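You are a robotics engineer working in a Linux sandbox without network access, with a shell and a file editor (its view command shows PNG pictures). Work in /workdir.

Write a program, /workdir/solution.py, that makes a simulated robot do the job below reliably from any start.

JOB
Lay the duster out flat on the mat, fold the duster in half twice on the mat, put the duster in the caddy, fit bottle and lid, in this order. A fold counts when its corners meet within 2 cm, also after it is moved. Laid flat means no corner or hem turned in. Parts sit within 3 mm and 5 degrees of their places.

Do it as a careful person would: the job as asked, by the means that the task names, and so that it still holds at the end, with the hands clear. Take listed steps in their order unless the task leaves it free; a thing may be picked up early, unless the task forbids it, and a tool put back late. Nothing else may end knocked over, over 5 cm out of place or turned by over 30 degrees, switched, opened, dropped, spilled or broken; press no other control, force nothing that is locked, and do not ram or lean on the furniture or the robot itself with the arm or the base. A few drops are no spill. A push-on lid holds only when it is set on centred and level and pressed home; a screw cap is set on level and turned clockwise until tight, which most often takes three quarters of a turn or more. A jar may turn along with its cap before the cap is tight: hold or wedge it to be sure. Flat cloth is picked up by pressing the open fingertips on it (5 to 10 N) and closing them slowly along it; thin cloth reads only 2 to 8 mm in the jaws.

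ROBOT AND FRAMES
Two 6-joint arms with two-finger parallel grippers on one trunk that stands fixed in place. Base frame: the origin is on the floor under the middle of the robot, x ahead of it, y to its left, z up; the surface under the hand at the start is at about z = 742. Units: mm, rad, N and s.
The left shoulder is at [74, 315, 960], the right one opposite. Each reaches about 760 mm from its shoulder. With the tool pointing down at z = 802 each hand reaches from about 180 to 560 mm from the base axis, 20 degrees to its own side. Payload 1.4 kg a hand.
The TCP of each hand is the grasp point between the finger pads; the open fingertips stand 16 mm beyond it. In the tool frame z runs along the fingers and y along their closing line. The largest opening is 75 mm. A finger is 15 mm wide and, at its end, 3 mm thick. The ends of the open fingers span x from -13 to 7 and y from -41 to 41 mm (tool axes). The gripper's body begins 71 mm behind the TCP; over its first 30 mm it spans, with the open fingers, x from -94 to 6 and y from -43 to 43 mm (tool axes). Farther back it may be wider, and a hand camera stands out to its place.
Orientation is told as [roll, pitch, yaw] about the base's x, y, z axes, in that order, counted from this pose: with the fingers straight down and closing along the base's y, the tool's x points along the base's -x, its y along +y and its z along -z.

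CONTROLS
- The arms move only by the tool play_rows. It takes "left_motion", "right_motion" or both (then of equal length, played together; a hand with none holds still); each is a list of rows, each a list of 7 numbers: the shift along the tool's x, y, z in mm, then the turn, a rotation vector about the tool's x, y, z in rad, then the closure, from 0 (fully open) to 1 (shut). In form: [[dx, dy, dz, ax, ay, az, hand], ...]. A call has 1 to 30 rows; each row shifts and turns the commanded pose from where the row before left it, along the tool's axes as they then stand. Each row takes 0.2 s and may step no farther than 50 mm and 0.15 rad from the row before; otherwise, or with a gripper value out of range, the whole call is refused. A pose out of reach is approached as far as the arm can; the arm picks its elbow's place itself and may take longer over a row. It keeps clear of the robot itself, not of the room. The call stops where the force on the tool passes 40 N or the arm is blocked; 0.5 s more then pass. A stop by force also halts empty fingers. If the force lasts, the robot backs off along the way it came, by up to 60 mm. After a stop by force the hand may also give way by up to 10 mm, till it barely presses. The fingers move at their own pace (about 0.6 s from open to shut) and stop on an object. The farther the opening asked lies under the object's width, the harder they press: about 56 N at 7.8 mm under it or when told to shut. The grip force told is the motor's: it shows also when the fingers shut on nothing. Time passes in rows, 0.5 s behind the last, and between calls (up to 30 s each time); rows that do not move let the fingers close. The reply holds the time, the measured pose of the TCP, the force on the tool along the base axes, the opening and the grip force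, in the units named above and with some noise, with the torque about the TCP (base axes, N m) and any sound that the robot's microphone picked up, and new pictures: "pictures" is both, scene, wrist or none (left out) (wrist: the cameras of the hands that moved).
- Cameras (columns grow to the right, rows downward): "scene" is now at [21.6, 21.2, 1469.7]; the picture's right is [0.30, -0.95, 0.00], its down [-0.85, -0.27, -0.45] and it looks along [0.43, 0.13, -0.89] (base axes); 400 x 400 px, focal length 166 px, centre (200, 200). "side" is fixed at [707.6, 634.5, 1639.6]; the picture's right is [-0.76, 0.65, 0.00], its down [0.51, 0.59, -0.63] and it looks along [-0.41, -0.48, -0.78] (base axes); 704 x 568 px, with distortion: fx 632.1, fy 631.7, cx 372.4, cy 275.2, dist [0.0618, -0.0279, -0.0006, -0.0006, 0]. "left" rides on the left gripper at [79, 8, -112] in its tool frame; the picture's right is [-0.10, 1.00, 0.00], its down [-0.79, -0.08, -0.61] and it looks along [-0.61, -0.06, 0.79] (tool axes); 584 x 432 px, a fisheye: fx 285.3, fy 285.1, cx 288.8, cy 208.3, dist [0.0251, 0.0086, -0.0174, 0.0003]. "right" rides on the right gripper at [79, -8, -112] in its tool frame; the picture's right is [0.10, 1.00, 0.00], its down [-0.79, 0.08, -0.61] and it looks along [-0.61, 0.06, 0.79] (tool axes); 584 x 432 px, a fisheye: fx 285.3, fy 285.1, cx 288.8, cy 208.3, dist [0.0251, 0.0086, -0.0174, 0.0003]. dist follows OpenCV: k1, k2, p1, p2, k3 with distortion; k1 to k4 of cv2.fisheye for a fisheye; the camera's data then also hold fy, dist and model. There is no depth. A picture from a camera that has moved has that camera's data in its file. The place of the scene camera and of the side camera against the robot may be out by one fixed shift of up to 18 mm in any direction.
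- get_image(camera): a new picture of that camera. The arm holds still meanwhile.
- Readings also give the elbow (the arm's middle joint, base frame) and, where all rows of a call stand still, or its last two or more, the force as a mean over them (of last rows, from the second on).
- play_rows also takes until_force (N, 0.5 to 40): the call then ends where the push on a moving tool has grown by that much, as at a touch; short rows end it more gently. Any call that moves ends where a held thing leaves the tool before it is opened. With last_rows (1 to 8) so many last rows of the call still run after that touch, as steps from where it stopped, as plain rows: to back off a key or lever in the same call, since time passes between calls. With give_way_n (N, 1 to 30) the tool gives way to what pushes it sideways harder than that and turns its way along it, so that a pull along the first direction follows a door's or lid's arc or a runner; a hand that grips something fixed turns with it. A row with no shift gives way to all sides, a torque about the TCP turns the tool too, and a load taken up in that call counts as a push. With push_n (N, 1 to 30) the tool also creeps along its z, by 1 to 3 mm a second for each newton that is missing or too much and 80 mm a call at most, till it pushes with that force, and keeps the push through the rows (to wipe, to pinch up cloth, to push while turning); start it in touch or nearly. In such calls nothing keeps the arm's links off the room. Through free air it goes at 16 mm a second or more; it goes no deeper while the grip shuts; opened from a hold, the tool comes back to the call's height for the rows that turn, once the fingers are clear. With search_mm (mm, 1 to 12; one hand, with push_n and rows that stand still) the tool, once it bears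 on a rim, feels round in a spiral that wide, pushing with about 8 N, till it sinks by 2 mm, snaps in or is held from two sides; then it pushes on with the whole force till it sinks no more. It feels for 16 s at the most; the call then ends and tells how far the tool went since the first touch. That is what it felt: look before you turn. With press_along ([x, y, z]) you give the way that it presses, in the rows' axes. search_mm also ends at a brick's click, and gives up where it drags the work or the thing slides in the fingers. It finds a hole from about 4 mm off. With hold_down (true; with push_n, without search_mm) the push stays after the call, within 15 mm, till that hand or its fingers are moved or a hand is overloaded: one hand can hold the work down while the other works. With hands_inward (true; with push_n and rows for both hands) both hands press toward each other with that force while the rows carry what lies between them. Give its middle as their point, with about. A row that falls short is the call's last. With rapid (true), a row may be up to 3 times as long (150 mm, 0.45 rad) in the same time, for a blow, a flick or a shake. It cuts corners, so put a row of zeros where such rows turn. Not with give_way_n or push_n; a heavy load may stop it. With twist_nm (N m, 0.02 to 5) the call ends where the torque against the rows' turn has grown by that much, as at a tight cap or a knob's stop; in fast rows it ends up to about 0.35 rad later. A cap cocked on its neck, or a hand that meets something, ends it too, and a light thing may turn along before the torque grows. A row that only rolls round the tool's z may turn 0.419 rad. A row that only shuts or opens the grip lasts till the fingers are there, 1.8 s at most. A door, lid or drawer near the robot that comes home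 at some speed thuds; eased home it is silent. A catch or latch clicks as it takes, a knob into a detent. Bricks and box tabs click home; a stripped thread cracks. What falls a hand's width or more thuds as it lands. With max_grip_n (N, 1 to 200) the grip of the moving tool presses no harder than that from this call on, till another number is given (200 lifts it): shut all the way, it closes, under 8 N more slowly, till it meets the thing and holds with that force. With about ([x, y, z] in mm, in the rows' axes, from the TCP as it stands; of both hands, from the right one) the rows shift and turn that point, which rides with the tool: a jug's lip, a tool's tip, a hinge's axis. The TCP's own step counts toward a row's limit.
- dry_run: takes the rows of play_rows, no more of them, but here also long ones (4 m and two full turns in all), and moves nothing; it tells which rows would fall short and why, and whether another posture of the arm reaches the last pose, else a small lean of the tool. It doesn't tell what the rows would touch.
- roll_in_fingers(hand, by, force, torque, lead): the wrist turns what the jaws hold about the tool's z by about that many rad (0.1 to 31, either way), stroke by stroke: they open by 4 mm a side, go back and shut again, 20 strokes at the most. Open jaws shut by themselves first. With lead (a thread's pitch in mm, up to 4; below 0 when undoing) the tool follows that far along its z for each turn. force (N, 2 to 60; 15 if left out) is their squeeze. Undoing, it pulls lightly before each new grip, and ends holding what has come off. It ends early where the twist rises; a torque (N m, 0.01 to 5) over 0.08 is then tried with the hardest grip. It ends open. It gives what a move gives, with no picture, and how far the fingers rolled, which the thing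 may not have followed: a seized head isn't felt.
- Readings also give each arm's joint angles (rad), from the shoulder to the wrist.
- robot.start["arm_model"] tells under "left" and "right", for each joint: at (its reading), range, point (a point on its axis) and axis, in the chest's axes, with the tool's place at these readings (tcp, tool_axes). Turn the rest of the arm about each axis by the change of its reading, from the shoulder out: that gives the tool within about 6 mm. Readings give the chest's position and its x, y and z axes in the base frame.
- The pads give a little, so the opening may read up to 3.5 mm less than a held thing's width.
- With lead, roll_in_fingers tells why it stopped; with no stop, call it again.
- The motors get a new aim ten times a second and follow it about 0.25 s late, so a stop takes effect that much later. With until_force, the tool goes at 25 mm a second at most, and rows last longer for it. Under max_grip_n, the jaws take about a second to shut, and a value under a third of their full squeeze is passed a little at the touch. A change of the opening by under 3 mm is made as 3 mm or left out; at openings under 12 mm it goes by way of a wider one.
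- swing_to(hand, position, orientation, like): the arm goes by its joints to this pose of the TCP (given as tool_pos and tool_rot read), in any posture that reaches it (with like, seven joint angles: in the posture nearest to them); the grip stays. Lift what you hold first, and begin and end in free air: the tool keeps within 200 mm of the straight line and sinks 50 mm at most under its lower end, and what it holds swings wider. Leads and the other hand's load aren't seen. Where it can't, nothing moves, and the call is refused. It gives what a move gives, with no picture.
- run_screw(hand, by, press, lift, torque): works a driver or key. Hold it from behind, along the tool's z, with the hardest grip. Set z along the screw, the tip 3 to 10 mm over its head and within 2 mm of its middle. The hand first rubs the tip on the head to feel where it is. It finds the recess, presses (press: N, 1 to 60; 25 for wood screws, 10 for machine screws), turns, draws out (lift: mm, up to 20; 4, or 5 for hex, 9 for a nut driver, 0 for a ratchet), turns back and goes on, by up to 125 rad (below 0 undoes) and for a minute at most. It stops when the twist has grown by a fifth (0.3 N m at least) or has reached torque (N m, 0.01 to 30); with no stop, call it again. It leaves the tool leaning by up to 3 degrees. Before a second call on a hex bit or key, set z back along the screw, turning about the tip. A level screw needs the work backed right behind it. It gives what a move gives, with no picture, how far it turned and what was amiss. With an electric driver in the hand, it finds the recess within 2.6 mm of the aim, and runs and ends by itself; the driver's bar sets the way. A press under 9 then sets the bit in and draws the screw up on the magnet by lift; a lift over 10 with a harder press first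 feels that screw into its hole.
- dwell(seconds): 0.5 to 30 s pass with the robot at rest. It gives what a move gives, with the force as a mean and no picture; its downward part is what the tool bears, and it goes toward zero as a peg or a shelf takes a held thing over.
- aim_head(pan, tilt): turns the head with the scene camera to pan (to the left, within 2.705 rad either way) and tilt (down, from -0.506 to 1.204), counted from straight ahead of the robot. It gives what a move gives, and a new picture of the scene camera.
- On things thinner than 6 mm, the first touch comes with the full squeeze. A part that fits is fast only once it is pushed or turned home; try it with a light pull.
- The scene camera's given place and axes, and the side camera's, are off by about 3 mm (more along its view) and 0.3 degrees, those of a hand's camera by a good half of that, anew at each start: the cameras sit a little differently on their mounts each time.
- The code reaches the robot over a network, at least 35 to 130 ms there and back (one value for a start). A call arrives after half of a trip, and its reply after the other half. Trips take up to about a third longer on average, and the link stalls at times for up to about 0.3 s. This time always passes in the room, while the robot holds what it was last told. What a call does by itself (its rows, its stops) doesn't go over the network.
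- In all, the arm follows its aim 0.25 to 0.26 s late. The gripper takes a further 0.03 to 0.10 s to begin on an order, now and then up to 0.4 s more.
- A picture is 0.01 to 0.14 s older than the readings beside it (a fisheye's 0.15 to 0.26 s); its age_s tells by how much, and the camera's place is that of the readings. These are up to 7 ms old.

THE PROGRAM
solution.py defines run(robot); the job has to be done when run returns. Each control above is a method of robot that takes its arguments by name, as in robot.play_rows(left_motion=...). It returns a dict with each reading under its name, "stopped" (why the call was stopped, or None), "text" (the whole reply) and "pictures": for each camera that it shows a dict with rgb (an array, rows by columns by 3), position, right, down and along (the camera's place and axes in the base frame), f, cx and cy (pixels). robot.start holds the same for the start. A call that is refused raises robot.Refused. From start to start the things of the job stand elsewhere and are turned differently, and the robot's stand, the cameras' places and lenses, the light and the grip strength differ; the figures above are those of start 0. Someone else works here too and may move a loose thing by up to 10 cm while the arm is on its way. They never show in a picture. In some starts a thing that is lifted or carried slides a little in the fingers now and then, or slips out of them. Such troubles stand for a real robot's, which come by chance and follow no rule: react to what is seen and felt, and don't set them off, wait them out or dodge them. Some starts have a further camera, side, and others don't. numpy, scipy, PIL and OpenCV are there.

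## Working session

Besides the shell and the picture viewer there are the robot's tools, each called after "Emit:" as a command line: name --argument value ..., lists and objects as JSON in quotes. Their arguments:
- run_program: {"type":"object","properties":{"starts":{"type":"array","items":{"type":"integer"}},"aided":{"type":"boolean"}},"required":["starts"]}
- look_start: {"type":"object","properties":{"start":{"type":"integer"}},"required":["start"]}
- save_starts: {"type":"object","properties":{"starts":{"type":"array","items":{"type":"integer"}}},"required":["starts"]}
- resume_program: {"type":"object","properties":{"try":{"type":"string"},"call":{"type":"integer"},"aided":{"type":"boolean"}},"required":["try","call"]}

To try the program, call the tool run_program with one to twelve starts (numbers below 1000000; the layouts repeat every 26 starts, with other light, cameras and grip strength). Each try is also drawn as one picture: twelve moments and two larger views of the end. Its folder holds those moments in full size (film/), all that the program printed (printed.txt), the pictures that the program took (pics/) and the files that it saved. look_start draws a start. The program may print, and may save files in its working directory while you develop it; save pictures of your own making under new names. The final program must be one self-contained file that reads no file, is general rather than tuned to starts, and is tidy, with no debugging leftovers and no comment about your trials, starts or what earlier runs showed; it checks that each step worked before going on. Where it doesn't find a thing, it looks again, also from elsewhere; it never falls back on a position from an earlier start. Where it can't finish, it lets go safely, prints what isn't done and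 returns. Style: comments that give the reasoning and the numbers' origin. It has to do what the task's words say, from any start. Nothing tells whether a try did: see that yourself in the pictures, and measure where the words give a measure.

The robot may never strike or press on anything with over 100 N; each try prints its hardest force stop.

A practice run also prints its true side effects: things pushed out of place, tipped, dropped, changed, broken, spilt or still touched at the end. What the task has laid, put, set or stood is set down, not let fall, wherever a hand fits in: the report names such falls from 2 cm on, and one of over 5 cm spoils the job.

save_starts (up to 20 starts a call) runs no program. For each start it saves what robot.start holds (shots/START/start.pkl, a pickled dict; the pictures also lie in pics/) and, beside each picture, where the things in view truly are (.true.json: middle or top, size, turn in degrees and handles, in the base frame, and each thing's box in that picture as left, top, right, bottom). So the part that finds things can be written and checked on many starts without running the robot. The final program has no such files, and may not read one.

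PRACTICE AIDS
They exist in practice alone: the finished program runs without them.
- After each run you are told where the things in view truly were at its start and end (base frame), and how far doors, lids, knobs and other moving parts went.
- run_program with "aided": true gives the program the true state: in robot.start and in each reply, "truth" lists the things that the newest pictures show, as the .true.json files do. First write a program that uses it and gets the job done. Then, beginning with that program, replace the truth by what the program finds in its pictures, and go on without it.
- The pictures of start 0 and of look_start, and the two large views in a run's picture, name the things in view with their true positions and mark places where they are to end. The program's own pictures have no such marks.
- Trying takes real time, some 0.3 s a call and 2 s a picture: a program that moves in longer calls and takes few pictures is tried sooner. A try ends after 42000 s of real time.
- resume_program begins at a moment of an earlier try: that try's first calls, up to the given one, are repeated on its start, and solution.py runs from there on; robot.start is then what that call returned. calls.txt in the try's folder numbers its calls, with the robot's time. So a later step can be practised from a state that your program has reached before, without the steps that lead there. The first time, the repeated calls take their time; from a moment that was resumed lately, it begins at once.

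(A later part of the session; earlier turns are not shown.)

```bash
cd /workdir && cat src/p07_pinching.py && cat src/p11_main.py
```

```text
# ----------------------------------------------------------------------------
# Pinching the duster
# ----------------------------------------------------------------------------

PRESS = 6.0         # N; the task says 5 to 10
HELD = 0.9          # empty jaws read 0, one doubled layer about 1.6 mm
# Ways to pinch a corner, closing along one of its hems: how far the jaws' middle is along
# that hem and in from it, and their opening. The next is tried when one gets no hold.
PINCHES = [(25, 15, 42), (30, 17, 46), (39, 16, 44)]
PITCHES = sorted(np.arange(-0.5, 0.81, 0.1), key=abs)


def survey(rig, hands, square, distance=420):
    """Looks at the duster where it should be, and again from elsewhere if part of it is hidden; None if it is not on the mat."""
    duster, views = None, []
    for _ in range(3):
        views += look_at(rig, hands, spread_over(square, MAT_Z), distance, unlike=views)
        try:
            duster = Duster(views[-len(hands):], rig.mat.centre)
        except Failed:
            square, distance = rig.mat, 480
            continue
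        if duster.unseen < 15 or len(hands) == 1:
            break
        square = Square(duster.centre, 0, np.abs(duster.border - duster.centre).max())
    return duster


def stance_at(rig, hand, tips, yaw, pitches=PITCHES):
    """The most upright way to set both fingertips down at this place and yaw, or None.

    Far places need the hand swung forward, which works only when it faces away from its shoulder."""
    for pitch in pitches:
        # A swung hand stands on one edge of its fingers, which should be the one at this place.
        stance = Stance(tips + at(5 * np.clip(pitch / 0.15, -1, 1) * along(yaw), 6 * abs(np.sin(pitch))), yaw, pitch)
        pose = stance.leant(hand, 0)
        if (reaches(hand, *pose, spare=20) and reaches(hand, *stance.moved(25 * UP).leant(hand, 0))
                and rig.room_gap(hand, inverse(hand, *pose)[0]) > 0):
            return stance
    return None


def stances_at(rig, hand, tips, yaws, pitches=PITCHES):
    """Ways to set both fingertips down at this place at about one of these yaws, as (cost, stance), the best first."""
    found, home = [], bearing(hand, tips)
    wanted = wrap(np.array(yaws) - home)
    for yaw in {*np.clip(wanted[:, None] + (0, 0.2, -0.2, 0.45, -0.45, 0.8, -0.8), -1.8, 1.8).ravel()}:
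        stance = stance_at(rig, hand, tips, home + yaw, pitches)
        if stance:
            found.append((2.5 * np.abs(yaw - wanted).min() + 0.8 * abs(stance.pitch), stance))
    return sorted(found, key=lambda f: f[0])


class Grip:
    """A hand's way of pinching the duster by a spot of its outline.

    The hand shifts by `draw` while the jaws shut, so that the finger on the
    side of the duster's body stays put and only the other one gathers cloth."""

    def __init__(self, spot, stance, bite, draw, cost, layers=0):
        self.spot, self.bite, self.cost = spot, bite, cost
        self.draw = float(draw @ left_of(along(stance.yaw)))
        # With one finger on the mat and one on so many layers, the hand is rolled to touch with both.
        self.step = 2.0 * layers * np.sign(self.draw)
        self.stance = Stance(stance.tips + layers * UP, stance.yaw, stance.pitch, np.arcsin(self.step / bite))

    def shift(self, stance):
        return at(self.draw * left_of(along(stance.yaw)), 0)

    def shut(self):
        return self.stance.moved(self.shift(self.stance))

    def over(self, height):
        """A swung hand comes down along its fingers."""
        return self.stance.moved(at(-max(self.stance.pitch, 0) * max(height - 12, 0) * along(self.stance.yaw), height))

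    def approach(self):
        return self.over(75).moved(at(-12 * along(self.stance.yaw), 0))

    def overhang(self, way):
        """How far the spot lies beyond the shut jaws in this direction, as the cloth lay."""
        return float((self.spot.tip - self.shut().tips)[:2] @ way)


def grips_at(rig, hand, spot, offset, closing, bite, drawn=False, cost=0.0, layers=0):
    """Grips at an offset from the spot that close along a direction, the best first."""
    tips = at(spot.tip[:2] + offset, MAT_Z)
    if any(box.distance(tips) < bite / 2 + 8 for box, _ in rig.room.values()):
        return []
    return [Grip(spot, stance, bite, drawn * bite / 2 * closing, cost + more, layers)
            for more, stance in stances_at(rig, hand, tips, heading(closing) + np.array([-0.5, 0.5]) * np.pi)]


def spot_grips(rig, hand, spot, style=0, toward=None):
    """Grips for a corner or a point of a hem, the best first; `toward` is the way to the other hand.

    The weave bends easily only along the hems, so the jaws close along one: if they can,
    across the way to the other hand, as the ridge in them would else run on as a long pleat."""
    reach, inset, bite = PINCHES[style]
    if not isinstance(spot, Corner):
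        return grips_at(rig, hand, spot, -inset * spot.out, left_of(spot.out), bite)
    if spot.angle < 1.1:    # several layers rolled to a point
        return grips_at(rig, hand, spot, -32 * spot.out, left_of(spot.out), 45)
    grips = []
    for way, run, side in zip(spot.ways, spot.runs, (1, -1)):
        offset = (reach + inset * max(1 / np.tan(spot.angle), 0)) * way + side * inset * left_of(way)
        cost = 0.6 * ramp(run, 70, 30) + (0 if toward is None else 2.5 * abs(way @ unit(toward)))
        grips += grips_at(rig, hand, spot, offset, way, bite, drawn=True, cost=cost)
    return sorted(grips, key=lambda grip: grip.cost)


def grips_gap(rig, grips):
    """The least clearance on the way down to these grips and while they shut."""
    return rig.stance_gap(*({hand: stage(grip) for hand, grip in grips.items()}
                            for stage in (Grip.approach, lambda grip: grip.stance, Grip.shut)))


def holding(rig):
    return [hand for hand, arm in rig.arms.items() if arm.grip and arm.closure == 1 and HELD < arm.width < 24]


def find_again(view, spot):
    """How far from where it was seen before a close look shows the spot; None if the duster is not there."""
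    sighting, shifts = Sighting(view, spot.tip, 90), []
    if isinstance(spot, Corner):
        for other in sighting.corners:
            point, miss = meeting((spot.eye, other.eye), (spot.tip, other.tip))
            level = view.on_plane(view.project(other.tip), spot.tip[2])[0]
            # Two looks from much the same side don't tell the height.
            crossed = norm(np.cross(unit(point - spot.eye), unit(point - other.eye))) > 0.35
            tip = point if crossed and miss < 5 and MAT_Z - 4 < point[2] < MAT_Z + 40 else level
            if other.out @ spot.out > 0.6 and norm(tip[:2] - spot.tip[:2]) < 24:
                shifts.append(at(tip - spot.tip, 0))
    elif not spot.raised:
        steps = np.arange(-20.0, 21.0)
        cells = sighting.cell(spot.tip[:2] + np.outer(steps, spot.out))
        cloth = sighting.cloth[cells]
        edges = np.flatnonzero(cloth[:-1] & ~cloth[1:] & ~sighting.blind[cells][1:])
        shifts = [at(steps[edge] * spot.out, 0) for edge in edges]
    if shifts:
        return min(shifts, key=norm)
    inner, outer = (sighting.cell(spot.tip[:2] + np.outer(reach, spot.out)) for reach in ((-14, -32), (22, 45)))
    return np.zeros(3) if (sighting.cloth | sighting.hidden)[inner].any() and not sighting.cloth[outer].all() else None


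def pinch(rig, grips, force=PRESS, lift=30):
    """Pinches up the duster with {hand: grip}, and tells which hands got hold of it.

    Someone may have moved it while the arm was on its way, so each hand looks again from close by."""
    for hand, grip in grips.items():
        rig.arms[hand].closure, rig.arms[hand].grip = 1 - grip.bite / OPENING, grip
    rig.swing({hand: grip.approach() for hand, grip in grips.items()}, still=3)
    shifts = {hand: find_again(rig.look(hand), grip.spot) if grip.spot else np.zeros(3) for hand, grip in grips.items()}
    if any(shift is None for shift in shifts.values()):
        raise Failed("the duster is no longer where it was")

    def over(height):
        return {hand: grip.over(height).moved(shifts[hand]) for hand, grip in grips.items()}

    rig.line((over(40), 25), (over(12), 14), still=1)
    rig.settle(grips, tries=1)
    rig.line((over(2), 10))
    rig.press(grips, force)
    dev_pinch(rig, grips, shifts) #DEV
    rig.rub({hand: grip.shift(grip.stance) for hand, grip in grips.items()}, dict.fromkeys(grips, 0.0), force, 6, still=2)
    rig.line((rig.shifted(grips, 10 * UP), 8), (rig.shifted(grips, lift * UP), 15))
    say('lifted', [rig.arms[h].width for h in grips]) #DEV
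    missed = [hand for hand in grips if hand not in holding(rig)]
    if missed:  # a mere wisp of cloth must not be dragged off
        rig.grip(dict.fromkeys(missed, 30))
    return [hand for hand in grips if hand not in missed]


def take_hold(rig, grips):
    """Pinches; a hand that misses tries the other ways of pinching its spot."""
    pinch(rig, grips)
    for hand, grip in grips.items():
        for style in range(1, len(PINCHES)):
            if hand in holding(rig):
                break
            # Like the first in yaw, as the way on was planned with that.
            choices = [g for g in spot_grips(rig, hand, grip.spot, style) if grips_gap(rig, {hand: g}) > 0]
            if choices:
                pinch(rig, {hand: min(choices, key=lambda g: g.cost + abs(wrap(g.stance.yaw - grip.stance.yaw)))})
    return holding(rig)


def let_go(rig, hands, wider=22):
    """Opens on the mat as the pinch closed, and further, which smooths its ridge out again; then rises."""
    arms = {hand: rig.arms[hand] for hand in hands}
    widths = {hand: min(arm.grip.bite + wider, OPENING) for hand, arm in arms.items()}
    rig.press(hands, 2.5)
    rig.rub({hand: -arm.grip.shift(arm.stance) * widths[hand] / arm.grip.bite for hand, arm in arms.items()}, widths, 2.5, 7)
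    rise(rig, hands)


def rise(rig, hands):
    for hand in hands:
        rig.arms[hand].grip = None
    rig.line((rig.shifted(hands, 20 * UP), 10), (rig.shifted(hands, 100 * UP), 40))


class Stroke:
    """A shut fingertip's way on the duster: it presses at `start`, drags by each of `legs`, and hops on by each of `dabs`."""

    def __init__(self, start, legs, dabs=()):
        self.start, self.legs, self.dabs = start, legs, dabs

    def stages(self, stance):
        high = [stance.moved(height * UP) for height in (60, 12)]
        return high + [stance.moved(at(shift, 0)) for shift in np.cumsum([(0, 0), *self.legs, *self.dabs], axis=0)]


def plan_strokes(rig, hands, strokes):
    """Which of these hands makes which stroke, as {hand: (stance, stroke)}; None if they can't."""
    best = np.inf, None
    for order in permutations(hands, len(strokes)):
        tasks = dict(zip(order, strokes))
        found = [stances_at(rig, hand, stroke.start, bearing(hand, stroke.start) + np.array([0, 1.3, -1.3]))[:4]
                 for hand, stroke in tasks.items()]
        for choice in product(*found):
            starts = rig.kept_apart({hand: stance for hand, (_, stance) in zip(order, choice)})
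            cost = sum(cost + norm(starts[hand].pointing() - stance.pointing()) for hand, (cost, stance) in zip(order, choice))
            steps = [dict(zip(order, stage)) for stage in zip(*(tasks[hand].stages(starts[hand]) for hand in order))]
            if cost < best[0] and rig.stance_gap(*steps) > -3:
                best = cost, {hand: (starts[hand], tasks[hand]) for hand in order}
    return best[1]


def make_strokes(rig, plan, force, friction, exact=False):
    stages = [dict(zip(plan, stage)) for stage in zip(*(stroke.stages(stance) for stance, stroke in plan.values()))]
    for hand in plan:
        rig.arms[hand].closure = 1.0
    rig.swing(stages[0])
    rig.line((stages[1], 20), still=1)
    rig.settle(plan, tries=1)
    rig.line((stages[2], 10))
    rig.press(plan, force)
    say('pressed', *[x for hand in plan for x in (hand, 'err', rig.arms[hand].tips() - plan[hand][1].start, 'F', rig.arms[hand].force)]) #DEV
    rig.slide([dict(zip(plan, shifts)) for shifts in zip(*(stroke.legs for _, stroke in plan.values()))], force, friction, exact)
    for shifts in zip(*(stroke.dabs for _, stroke in plan.values())):
        ends = {hand: rig.arms[hand].stance.moved(at(shift, 0)) for hand, shift in zip(plan, shifts)}
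        rig.line((rig.shifted(plan, 8 * UP), 5), ({hand: end.moved(7 * UP) for hand, end in ends.items()}, 7), (ends, 8))
        rig.press(plan, force, still=0)
    rise(rig, plan)


class TwoHands:
    """Both hands on the duster, to be moved and turned as one."""

    MOST = 1.8      # a hand's yaw from its bearing

    def __init__(self, stances):
        self.stances = stances
        left, right = stances["left"].tips, stances["right"].tips
        self.width, self.middle, self.line = norm(left - right), (left + right)[:2] / 2, heading(left - right)

    def yaw(self, hand, place, twist):
        """The hand's yaw, counted from its bearing, when it has turned along with the duster."""
        stance = self.stances[hand]
        home = bearing(hand, stance.tips)
        return wrap(stance.yaw - home) + twist + home - bearing(hand, place)

    def over(self, middle, height, twist, width):
        places = {hand: middle + side * along(self.line + twist) * width / 2 for hand, side in SIDE.items()}
        return {hand: Stance(at(place, MAT_Z + height), bearing(hand, place) + np.clip(self.yaw(hand, place, twist), -self.MOST, self.MOST))
                for hand, place in places.items()}


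def set_down(rig):
    """Lowers whatever the hands still hold of the duster, well inside the mat's edges, and lets go."""
    hands = holding(rig)
    if hands:
        middle = np.mean([rig.arms[hand].stance.tips for hand in hands], axis=0)
        shift = at(rig.floor.nearest(middle, 130) - middle[:2], 0)
        # From over the caddy it must first clear the rim, hanging at full length.
        up = max(1020 - middle[2], 0) * UP if rig.floor.outside(middle) > 20 else 0 * UP
        rig.line((rig.shifted(hands, up), 30), (rig.shifted(hands, up + shift), 30),
                 ({hand: s.raised_to(MAT_Z + 8) for hand, s in rig.shifted(hands, shift).items()}, 20))
        let_go(rig, hands, 0)


def retreat(rig):
    """After a knock or a failed step: lets go, and gets both hands up and away."""
    for attempt in range(4):
        try:
            if attempt < 2:
                set_down(rig)
            rig.grip(dict.fromkeys(SIDE, 55), still=2, max_grip_n=200)
            for arm in rig.arms.values():
                arm.grip = None
            low = [hand for hand, arm in rig.arms.items() if arm.stance.tips[2] < 850]
            if low and (attempt % 2 or rig.arms_gap({}) > -5):
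                rig.follow([{hand: backed(rig.arms[hand].goal, distance) for hand in low} for distance in (25, 70)])
            park(rig, SIDE)
            return
        except Failed as failure:
            print("while backing off:", failure)
            say('FAILED retreat', failure) #DEV


# ----------------------------------------------------------------------------
# The job
# ----------------------------------------------------------------------------

def get_ready(rig):
    for last in (False, False, True):
        try:
            calibrate(rig)
            return take_stock(rig)
        except Failed as failure:
            if last:
                raise
            print("while getting ready:", failure)


def close_caddy(rig):
    """The lid passes close by the bottle, so that is looked at once more."""
    fit_part(rig, Lid)
    if not any(is_fitted(rig, Bottle) for _ in range(3)):
        fit_part(rig, Bottle)


def run(robot):
    rig = Rig(robot)
    steps = [("find the things", get_ready),
             ("lay the duster flat, fold it twice and put it in the caddy", stow_duster),
             ("fit the bottle", lambda rig: fit_part(rig, Bottle)),
             ("fit the lid", close_caddy)]
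    for index, (_, step) in enumerate(steps):
        try:
            step(rig)
        except (Failed, robot.Refused) as failure:
            print("Stopped: %s. Not done: %s." % (failure, "; ".join(name for name, _ in steps[index:])))
            return retreat(rig)
    park(rig, SIDE)
    print("The job is done.")
```

```bash
cd /workdir && cat src/p08_opening.py
```

```text
# ----------------------------------------------------------------------------
# Opening the duster out
# ----------------------------------------------------------------------------

def work_square(rig):
    """Where the duster is laid out: well on the mat, and as near both arms as that allows."""
    return Square(rig.floor.nearest((410, 0), DUSTER / 2 + 22), rig.floor.yaw, DUSTER / 2)


def shake(rig, hands):
    """Flaps the hanging duster to and fro; folds that only friction keeps fall open."""
    beats = [(-35, 70), (35, 0), (-35, 70), (35, 0), (-35, 70), (0, 0)]
    rig.follow([poses_of(rig.shifted(hands, at(ahead * rig.floor.axes[0], up))) for ahead, up in np.repeat(beats, 2, axis=0)],
               still=4, rapid=True)


def draw_out(rig, hand):
    """Lifts the duster by one hand and trails it across the mat, ending low and still holding it."""
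    floor, stance = rig.floor, rig.arms[hand].stance
    near, wide = max(floor.local(np.array([310.0, 0.0]))[0], -150), SIDE[hand] * (floor.half[1] - 30)
    start, end, middle = floor.place((near + 150, -wide)), floor.place((near, wide)), work_square(rig).centre
    park(rig, [OTHER[hand]])

    def over(place, height, yaw, most=1.8, pitch=0.0):
        return {hand: Stance(at(place, MAT_Z + height), wrist_yaw(hand, place, yaw, most), pitch)}

    # It is lifted over the middle of the mat, where a slip does no harm. Its diagonal is 417 mm.
    rig.line((over((stance.tips[:2] + middle) / 2, max(200, stance.tips[2] - MAT_Z), stance.yaw), 35), (over(middle, 425, stance.yaw, 0.8), 40))
    if hand in holding(rig):
        shake(rig, [hand])
        back = heading(start - end)
        rig.line((over(start, 425, back, 0.3), 40), still=1)
        # At the end the hand leans away from the duster, to make room for the other.
        rig.line((over(start + 100 * unit(end - start), 385, back, 0.5), 30), (over(end, 70, back, 1.0, 0.6), 30))


class Spreading(TwoHands):
    """The way in which both hands, from these stances, lift the duster, stretch it and lay it down.

    `overhang` tells how far the held hem is beyond each hand's jaws."""

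    TOP = DUSTER + 20

    def __init__(self, rig, stances, body, grips=None):
        super().__init__(stances)
        self.rig, self.floor = rig, rig.floor
        self.twist = wrap(self.floor.yaw + np.pi / 2 - self.line)
        # The held hem is drawn away from the robot or toward it, whichever keeps the same
        # face up: turning the duster over would twist the corners in the jaws.
        self.way = 1 if cross2(along(self.line), body - self.middle) > -25 else -1
        self.overhang = dict.fromkeys(SIDE, 20.0)
        if grips:
            out = -self.way * left_of(unit((grips["left"].spot.tip - grips["right"].spot.tip)[:2]))
            self.overhang = {hand: np.clip(grip.overhang(out), 10, 62) for hand, grip in grips.items()}
        beyond = np.mean([*self.overhang.values()])
        # Along the mat: the duster ends 22 mm inside its edge, or where the hands can still stand upright.
        # A run of 400 mm drags the free hem 100 mm, as far as the arms' reach and the leaflet allow.
        origin = self.floor.local(np.zeros(2))[0]
        edge = self.floor.half[0] - 22
        self.end = self.way * np.clip(self.way * (origin + 395) + 130, DUSTER - edge - beyond, edge - beyond)
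        self.start = np.clip(self.end - 400 * self.way, origin + 200, min(self.floor.half[0] + 15, origin + 720))
        self.hang = np.clip(self.start, origin + 300, origin + 480)
        self.length = DUSTER - beyond

    def over(self, middle, height, twist, width):
        """Hands that are near each other lean apart."""
        inward = -0.6 * ramp(width, 280, 170) * along(self.line + twist)
        return {hand: stance.swung(SIDE[hand] * inward) for hand, stance in super().over(middle, height, twist, width).items()}

    def hold_at(self, ahead, height, width):
        """The hold so far along the mat; a wide one moves toward the mat's middle."""
        play = max(self.floor.half[1] - 30 - max(width, DUSTER) / 2, 0)
        middle = self.floor.place((ahead, np.clip(self.floor.local(np.zeros(2))[1], -play, play)))
        return self.over(middle, height, self.twist, width)

    def lift(self):
        width = max(self.width - 12, min(self.width, 220), 160)
        top = self.hold_at(self.hang, self.TOP, width)
        centre = (top["left"].tips + top["right"].tips)[:2] / 2
        return [(self.over(self.middle + (centre - self.middle) * share, height, share * self.twist, width), 35)
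                for share, height in ((0.1, 120), (0.4, 220), (0.8, 290))] + [(top, 35)]

    def landing(self, width):
        """The stances at the end, and how far the hands must turn against the duster to have them."""
        ends, cost = self.hold_at(self.end, 3, width), 0.0
        for hand, stance in ends.items():
            stance = stance.moved(at(self.way * (DUSTER - self.length - self.overhang[hand]) * self.floor.axes[0], 0))
            found = stances_at(self.rig, hand, stance.tips, [stance.yaw], [stance.pitch] if width < 220 else PITCHES)
            ends[hand] = found[0][1] if found else stance
            cost += abs(wrap(ends[hand].yaw - bearing(hand, stance.tips)) - self.yaw(hand, stance.tips, self.twist)) + (not found)
        if self.rig.stance_gap(ends) < 0:
            return self.hold_at(self.end, 5, width), cost + 1
        return ends, cost

    def is_clear(self):
        return all(self.rig.stance_gap(stances) > -8 for stances in straight(self.stances, self.lift()))

    def stretch(self):
        """Parts the hands until the soft arms stay behind their command, and tells the width.

        While it is less than a hem's, they pull harder: a fold may be all that holds."""
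        arms = self.rig.arms
        width = norm(arms["left"].stance.tips - arms["right"].stance.tips)
        while width < DUSTER * np.sqrt(2) and len(holding(self.rig)) == 2:
            width += 22
            self.rig.line((self.hold_at(self.hang, self.TOP, width), 12), still=1)
            reached = norm(arms["left"].tips() - arms["right"].tips())
            if width - reached > (13 if reached > 245 else 32):
                return max(reached - (4 if reached > 245 else 10), 150)
        return width

    def run(self):
        """Ends on the mat, still holding, and tells how wide the hold is."""
        rig, way = self.rig, self.way
        rig.line(*self.lift())
        width = self.stretch()
        if len(holding(rig)) < 2:
            return 0
        ends, cost = self.landing(width)
        back, out = at(-way * self.floor.axes[0], 0), at(self.floor.axes[1], 0)
        flap = max(DUSTER - self.length - 21, 20)    # what hangs over in front, beyond the top of the pinched loop
        say('lay way', way, 'start', float(self.start), 'end', float(self.end), 'twist', self.twist, 'width', width, 'overhang', np.array([*self.overhang.values()]), 'cost', float(cost)) #DEV

        def near_end(behind, height, inward=0.0):
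            return {hand: s.moved(behind * back + height * UP - inward * SIDE[hand] * out) for hand, s in ends.items()}

        # The free hem meets the mat while the hands move on, so it trails instead of curling under.
        # For the same reason the hands back up as the held hem comes down.
        rig.line((self.hold_at(self.start, self.length + 20, width), 30),
                 (self.hold_at(self.start + 120 * way, self.length - 45, width), 26),
                 (near_end(0, flap + 22), 30), (near_end(0, flap - 6), 10), (near_end(0.8 * flap, 2, 2), 6))
        return width


def best_pair(rig, duster, least, pinched):
    """Grips for both hands on what is most likely one hem, or None if no pair is worth `least`.

    Once the duster lies fairly open, only a hem of full length has both its corners free. The
    corners that were `pinched` last are better left to hang and trail, which smooths them."""
    pairs, fairly_open = [], ramp(duster.spread, 0.55, 0.7)
    for i, a in enumerate(duster.corners[:5]):
        for b in duster.corners[i + 1:9]:
            length = norm(a.tip - b.tip)
            worth = a.quality * (0.35 + 0.65 * ramp(b.quality, 0, 0.8))
            worth *= 0.3 + 0.7 * ramp(duster.bulge(a.tip, b.tip), 30, 12)
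            worth *= 0.15 + 0.85 * ramp(length, 170 + 65 * fairly_open, 265 + 18 * fairly_open) * ramp(length, 330, 307)
            worth *= (1 - 0.15 * fairly_open) ** sum(norm(c.tip[:2] - place[:2]) < 75 for c in (a, b) for place in pinched)
            if worth > least and 200 < length < 370:
                pairs += [(worth, a, b), (worth, b, a)]
    best = least, None
    for worth, left, right in sorted(pairs, key=lambda p: -p[0]):
        if worth <= best[0] or left.tip[1] < right.tip[1] - 110:
            continue
        choices = [{"left": a, "right": b} for a in spot_grips(rig, "left", left, toward=(right.tip - left.tip)[:2])[:7]
                   for b in spot_grips(rig, "right", right, toward=(left.tip - right.tip)[:2])[:7]]
        for grips in sorted(choices, key=lambda grips: grips["left"].cost + grips["right"].cost)[:18]:
            spreading = Spreading(rig, {hand: grip.shut() for hand, grip in grips.items()}, duster.centre, grips)
            value = worth * np.exp(-0.1 * (grips["left"].cost + grips["right"].cost) - 0.06 * abs(spreading.twist))
            if value > best[0]:
                value *= np.exp(-0.25 * spreading.landing(260)[1])
            if value > best[0] and grips_gap(rig, grips) > 0 and spreading.is_clear():
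                best = value, grips
    say('pair', best[0], least) #DEV
    return best[1]


def best_first_grip(rig, duster, hem):
    """One hand's grip on the likeliest corner, or on its longer hem; the hand on the mat's side trails it out more easily."""
    best = 0.0, None
    for corner in duster.corners[:6]:
        longer = int(np.argmax(corner.runs))
        spot = corner.hem_spot(longer, min(corner.runs[longer] - 25, 110)) if hem and corner.runs[longer] > 75 else corner
        for hand in SIDE:
            for grip in spot_grips(rig, hand, spot)[:1]:
                value = corner.quality * np.exp(-0.25 * grip.cost + SIDE[hand] * (rig.mat.centre[1] - 40) / 500)
                best = max(best, (value, {hand: grip}), key=lambda b: b[0])
    return best[1]


def best_second_grip(rig, hand, duster):
    """The free hand's grip on the trailed-out duster: the held corner's neighbour, if that shows.

    The opposite corner would give two stacked triangles, so a point on one of its hems is taken instead.
    If the duster is still a lump, its far end will do, as the stretch opens it."""
    held, best = rig.arms[OTHER[hand]].stance, (0.0, None)
    end = duster.border[np.argmax(np.linalg.norm(duster.border - held.tips[:2], axis=1))]
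    spots = [(0.03, Spot(end, unit(end - held.tips[:2]), duster.eye))]
    for corner in duster.corners[:8]:
        length = norm(corner.tip - held.tips)
        if length > 335:
            spots.append((0.15 * corner.quality, corner))
            spots += [(corner.quality * (0.3 + 0.6 * ramp(run, 75, 155)), corner.hem_spot(hem, min(run - 25, 130)))
                      for hem, run in enumerate(corner.runs) if run >= 75]
        elif length > 130:
            neighbour = ramp(length, 215, 245) * ramp(length, 305, 280)
            spots.append((corner.quality * (0.2 + 0.4 * ramp(length, 130, 205) + 1.6 * neighbour), corner))
    for worth, spot in sorted(spots, key=lambda s: -s[0]):
        for grip in spot_grips(rig, hand, spot)[:8] if worth > best[0] else []:
            spreading = Spreading(rig, {hand: grip.shut(), OTHER[hand]: held}, duster.centre)
            if grips_gap(rig, {hand: grip}) > 0 and spreading.is_clear():
                best = max(best, (worth * np.exp(-0.15 * grip.cost), {hand: grip}), key=lambda b: b[0])
                break
    say('second', best[0], [(round(float(w), 2), int(norm(s.tip - held.tips))) for w, s in spots]) #DEV
    return best[1]


def fetch(rig):
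    """Finds the duster in the caddy or anywhere on the table, and trails it back onto the mat."""
    def finder(view, place):
        try:
            duster = Duster([view], place.centre, 230)
        except Failed:
            return None
        return duster if rig.mat.local(duster.centre)[0] < MAT_HALF else None   # the leaflet shows a duster too

    duster = search(rig, "duster", finder, [Square(rig.caddy.centre, 0, 150)] + table_places(rig, -1))
    others = [box for name, (box, _) in rig.room.items() if name not in ("caddy", "lid")]
    contour = duster.border.astype(np.float32)

    def worth(place):
        """Well inside its outline, and clear of the caddy's walls and the other things."""
        clear = min(abs(rig.caddy.outside(place)), *(box.distance(place) for box in others))
        return min(cv2.pointPolygonTest(contour, place, True), 30) + min(clear, 55) - 0.02 * norm(place - duster.centre)

    place = np.array(max(product(*np.linspace(contour.min(0), contour.max(0), 21).T), key=worth), float)
    hand = "left" if place[1] > 0 else "right"
    park(rig, [OTHER[hand]])
    grip = Grip(None, Stance(at(place, MAT_Z + 3), bearing(hand, place)), 44, np.zeros(2), 0)
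    if pinch(rig, {hand: grip}):
        rig.line(({hand: rig.arms[hand].stance.raised_to(MAT_Z + 380)}, 30))
        draw_out(rig, hand)
        set_down(rig)


def spread_once(rig, duster, stuck, pinched):
    """One round of opening the duster out. Every round tends to free more of its hem and corners."""
    best = duster.corners[0].quality if duster.corners else 0
    least = max(best * (0.2 - 0.17 * ramp(duster.spread, 0.4, 0.8)), 0.02)
    grips = None if stuck else best_pair(rig, duster, least, pinched)
    if grips is None:
        grips = best_first_grip(rig, duster, hem=stuck % 2 == 0 and stuck > 0)
        if grips is None:
            raise Failed("no corner of the duster is in reach")
        park(rig, [hand for hand in SIDE if hand not in grips])
    if len(take_hold(rig, grips)) == 1:
        draw_out(rig, holding(rig)[0])
    for last in (False, False, True):
        if len(holding(rig)) == 1:
            free, grips = OTHER[holding(rig)[0]], None
            duster = survey(rig, [free], Square(work_square(rig).place((-20, 30 * SIDE[free])), 0, 150), 380)
            second = duster and best_second_grip(rig, free, duster)
            if second:
                take_hold(rig, second)
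        if len(holding(rig)) < 2:
            break
        width = Spreading(rig, {hand: arm.stance for hand, arm in rig.arms.items()}, duster.centre, grips).run()
        if len(holding(rig)) < 2:
            break
        if last or width < DUSTER + 20:
            let_go(rig, SIDE)
            break
        # Held wider than a hem, it lies as two stacked triangles, and their tip is next to both held corners.
        free = min(SIDE, key=lambda hand: getattr(rig.arms[hand].grip.spot, "quality", 0) - (rig.arms[hand].width > 2.9))
        say('diagonal', width, 'free', free) #DEV
        let_go(rig, [free])
        rig.line(({OTHER[free]: rig.arms[OTHER[free]].stance.moved(15 * UP).swung(-0.3 * SIDE[OTHER[free]] * rig.floor.axes[1])}, 10))
    # With one hand left on it, it is trailed out and set down rather than dropped.
    for hand in holding(rig):
        if rig.arms[hand].stance.tips[2] > MAT_Z + 100:
            draw_out(rig, hand)
    set_down(rig)


class Hem:
    """One of the four sides of a duster that lies roughly square, between its outline's farthest points."""

    def __init__(self, duster, tips, corners):
        a, b, c, d = tips
        self.ends, self.way, self.lack = (a, b), unit(b - a), DUSTER - norm(b - a)
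        self.out, self.bulge = -left_of(self.way), duster.bulge(a, b)
        self.slack = DUSTER - (norm(c - b) + norm(a - d)) / 2   # what the duster lacks behind this hem
        self.flaw, self.cut = max(self.lack, self.bulge), 0.0
        # A tip may keep a slight curl however it is pressed. Where the hems' lines meet is then the better measure.
        if duster.spread > 0.955:
            line = Square(corners[:2].mean(0), heading(corners[1] - corners[0]), (norm(corners[1] - corners[0]) / 2, 60))
            points = np.abs(line.local(duster.border))
            self.flaw = max(DUSTER - 2 * line.half[0], points[np.all(points < line.half - (25, 0), axis=1), 1].max())
            self.cut = max(np.linalg.norm(duster.border - corner, axis=1).min() for corner in corners[:2])


def hems_of(duster, mat):
    box = duster.rectangle(mat.axes[0])
    return [Hem(duster, *(np.roll(points, -index, axis=0) for points in (duster.tips(box), duster.quad(box)))) for index in range(4)]


def iron(rig, hem, outward):
    """Shut fingertips press on both corners of a hem, drag it outward and then pull it taut.

    That draws out ridges and pleats, and makes none of its own, as a pinch would. They then dab
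    their way out over the corners, which flattens a tip that curls up.
    Where a corner is out of reach, that hand takes a point of the hem further in."""
    outward, lack = np.clip(rig.floor.room(hem.ends, hem.out) - 16, 0, outward), np.clip(hem.lack, 0, 70)
    # It is also drawn sideways if an end is off the mat, or would be once it is taut.
    rooms = [rig.floor.room(hem.ends, apart) - 12 - lack / 2 for apart in (-hem.way, hem.way)]
    aside = (np.clip(-rooms[0], 0, max(rooms[1], 0)) - np.clip(-rooms[1], 0, max(rooms[0], 0))) * hem.way
    for insets in sorted(product((11, 55, 100), repeat=2), key=sum)[:6]:
        strokes = [Stroke(at(end - inset * apart - 11 * hem.out, MAT_Z + 2),
                          [outward * hem.out + aside + 5 * apart, 6 * hem.out + (14 + lack / 2) * apart], [7.5 * (hem.out + apart)] * 2)
                   for end, apart, inset in zip(hem.ends, (-hem.way, hem.way), insets)]
        plan = plan_strokes(rig, SIDE, strokes)
        if plan:
            say('IRON', *hem.ends, 'lack', hem.lack, 'bulge', hem.bulge, 'slack', float(hem.slack), 'outward', float(outward), 'aside', aside, 'insets', insets) #DEV
            make_strokes(rig, plan, 4, 0.6)
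            return True
    say('IRON', *hem.ends, 'lack', hem.lack, 'cost inf') #DEV
    return False


class Opener:
    """Chooses the next step toward a flat duster, and remembers what has been tried."""

    def __init__(self, rig):
        self.rig = rig
        self.before, self.stuck = 0.0, 0
        self.pinched, self.ironed = [], []     # where the hands last held it; the ways it has been ironed since

    def hems_to_iron(self, duster):
        """The hem that was held comes first, as the slack lies there; then the worst of the others.

        Each corner is ironed once at least. A hem is ironed twice only where little is left to do."""
        hems = hems_of(duster, self.rig.mat)
        if duster.spread < 0.7 or max(max(hem.lack, 1.5 * hem.bulge) for hem in hems) > 95 or len(self.ironed) >= 4 + 2 * (duster.spread > 0.93):
            return
        for hem in hems:
            hem.done = sum(hem.out @ way > 0.7 for way in self.ironed)
            hem.held = bool(self.pinched) and hem.out @ unit(np.mean(self.pinched, axis=0)[:2] - duster.centre) > 0.7
            hem.off = 8 - self.rig.floor.room(duster.border, -hem.out)
        for index, hem in enumerate(hems):
            hem.fresh = (not hem.done) * ((not hems[index - 1].done) + (not hems[index - 3].done))   # corners not yet ironed
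            if hem.held and not hem.done:
                yield hem, max(hem.slack + 12, hem.off + 10, 15)
        for hem in sorted(hems, key=lambda hem: 15 * hem.done - 1.5 * hem.flaw - 4 * hem.fresh):
            flawed = hem.flaw > 7 or hem.cut > 13 or hem.off > 4 or self.rig.mat.outside(np.array(hem.ends)).max() > -3
            if (flawed and hem.done <= (duster.spread > 0.93)) or hem.fresh == max(1, *(other.fresh for other in hems)):
                yield hem, max(hem.bulge + 8, hem.off + 10)

    def is_done(self, duster):
        """The least that can turn in is 21 mm of the weave: that cuts 15 mm off a corner, or 20 off a side.

        Less than that are ripples. Those are ironed out too, as long as that promises to help."""
        hems, mat = hems_of(duster, self.rig.mat), self.rig.mat
        say('flat?', 'flaw', np.array([h.flaw for h in hems]), 'cut', np.array([h.cut for h in hems]), 'out', float(mat.outside(duster.border).max()), 'yaw', heading(hems[0].way)) #DEV
        return (not duster.unseen and duster.spread > 0.962 and mat.outside(duster.border).max() < 2
                and all(max(hem.flaw, hem.cut) < 13 for hem in hems) and not any(self.hems_to_iron(duster)))

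    def step(self, duster):
        for hem, outward in self.hems_to_iron(duster):
            self.ironed.append(hem.out)
            if iron(self.rig, hem, outward):
                return
        if self.is_done(duster):    # what was left to iron is out of reach
            return
        # A round that opened nothing would only repeat itself: two layers were pinched as one.
        failed = duster.spread < min(self.before + 0.03, 0.62) or (abs(duster.spread - self.before) < 0.004 and duster.spread < 0.9)
        self.stuck, self.before, self.ironed = self.stuck + failed, 0.0 if failed else duster.spread, []
        spread_once(self.rig, duster, self.stuck * failed, self.pinched)
        self.pinched = [arm.tips() for arm in self.rig.arms.values()]
```

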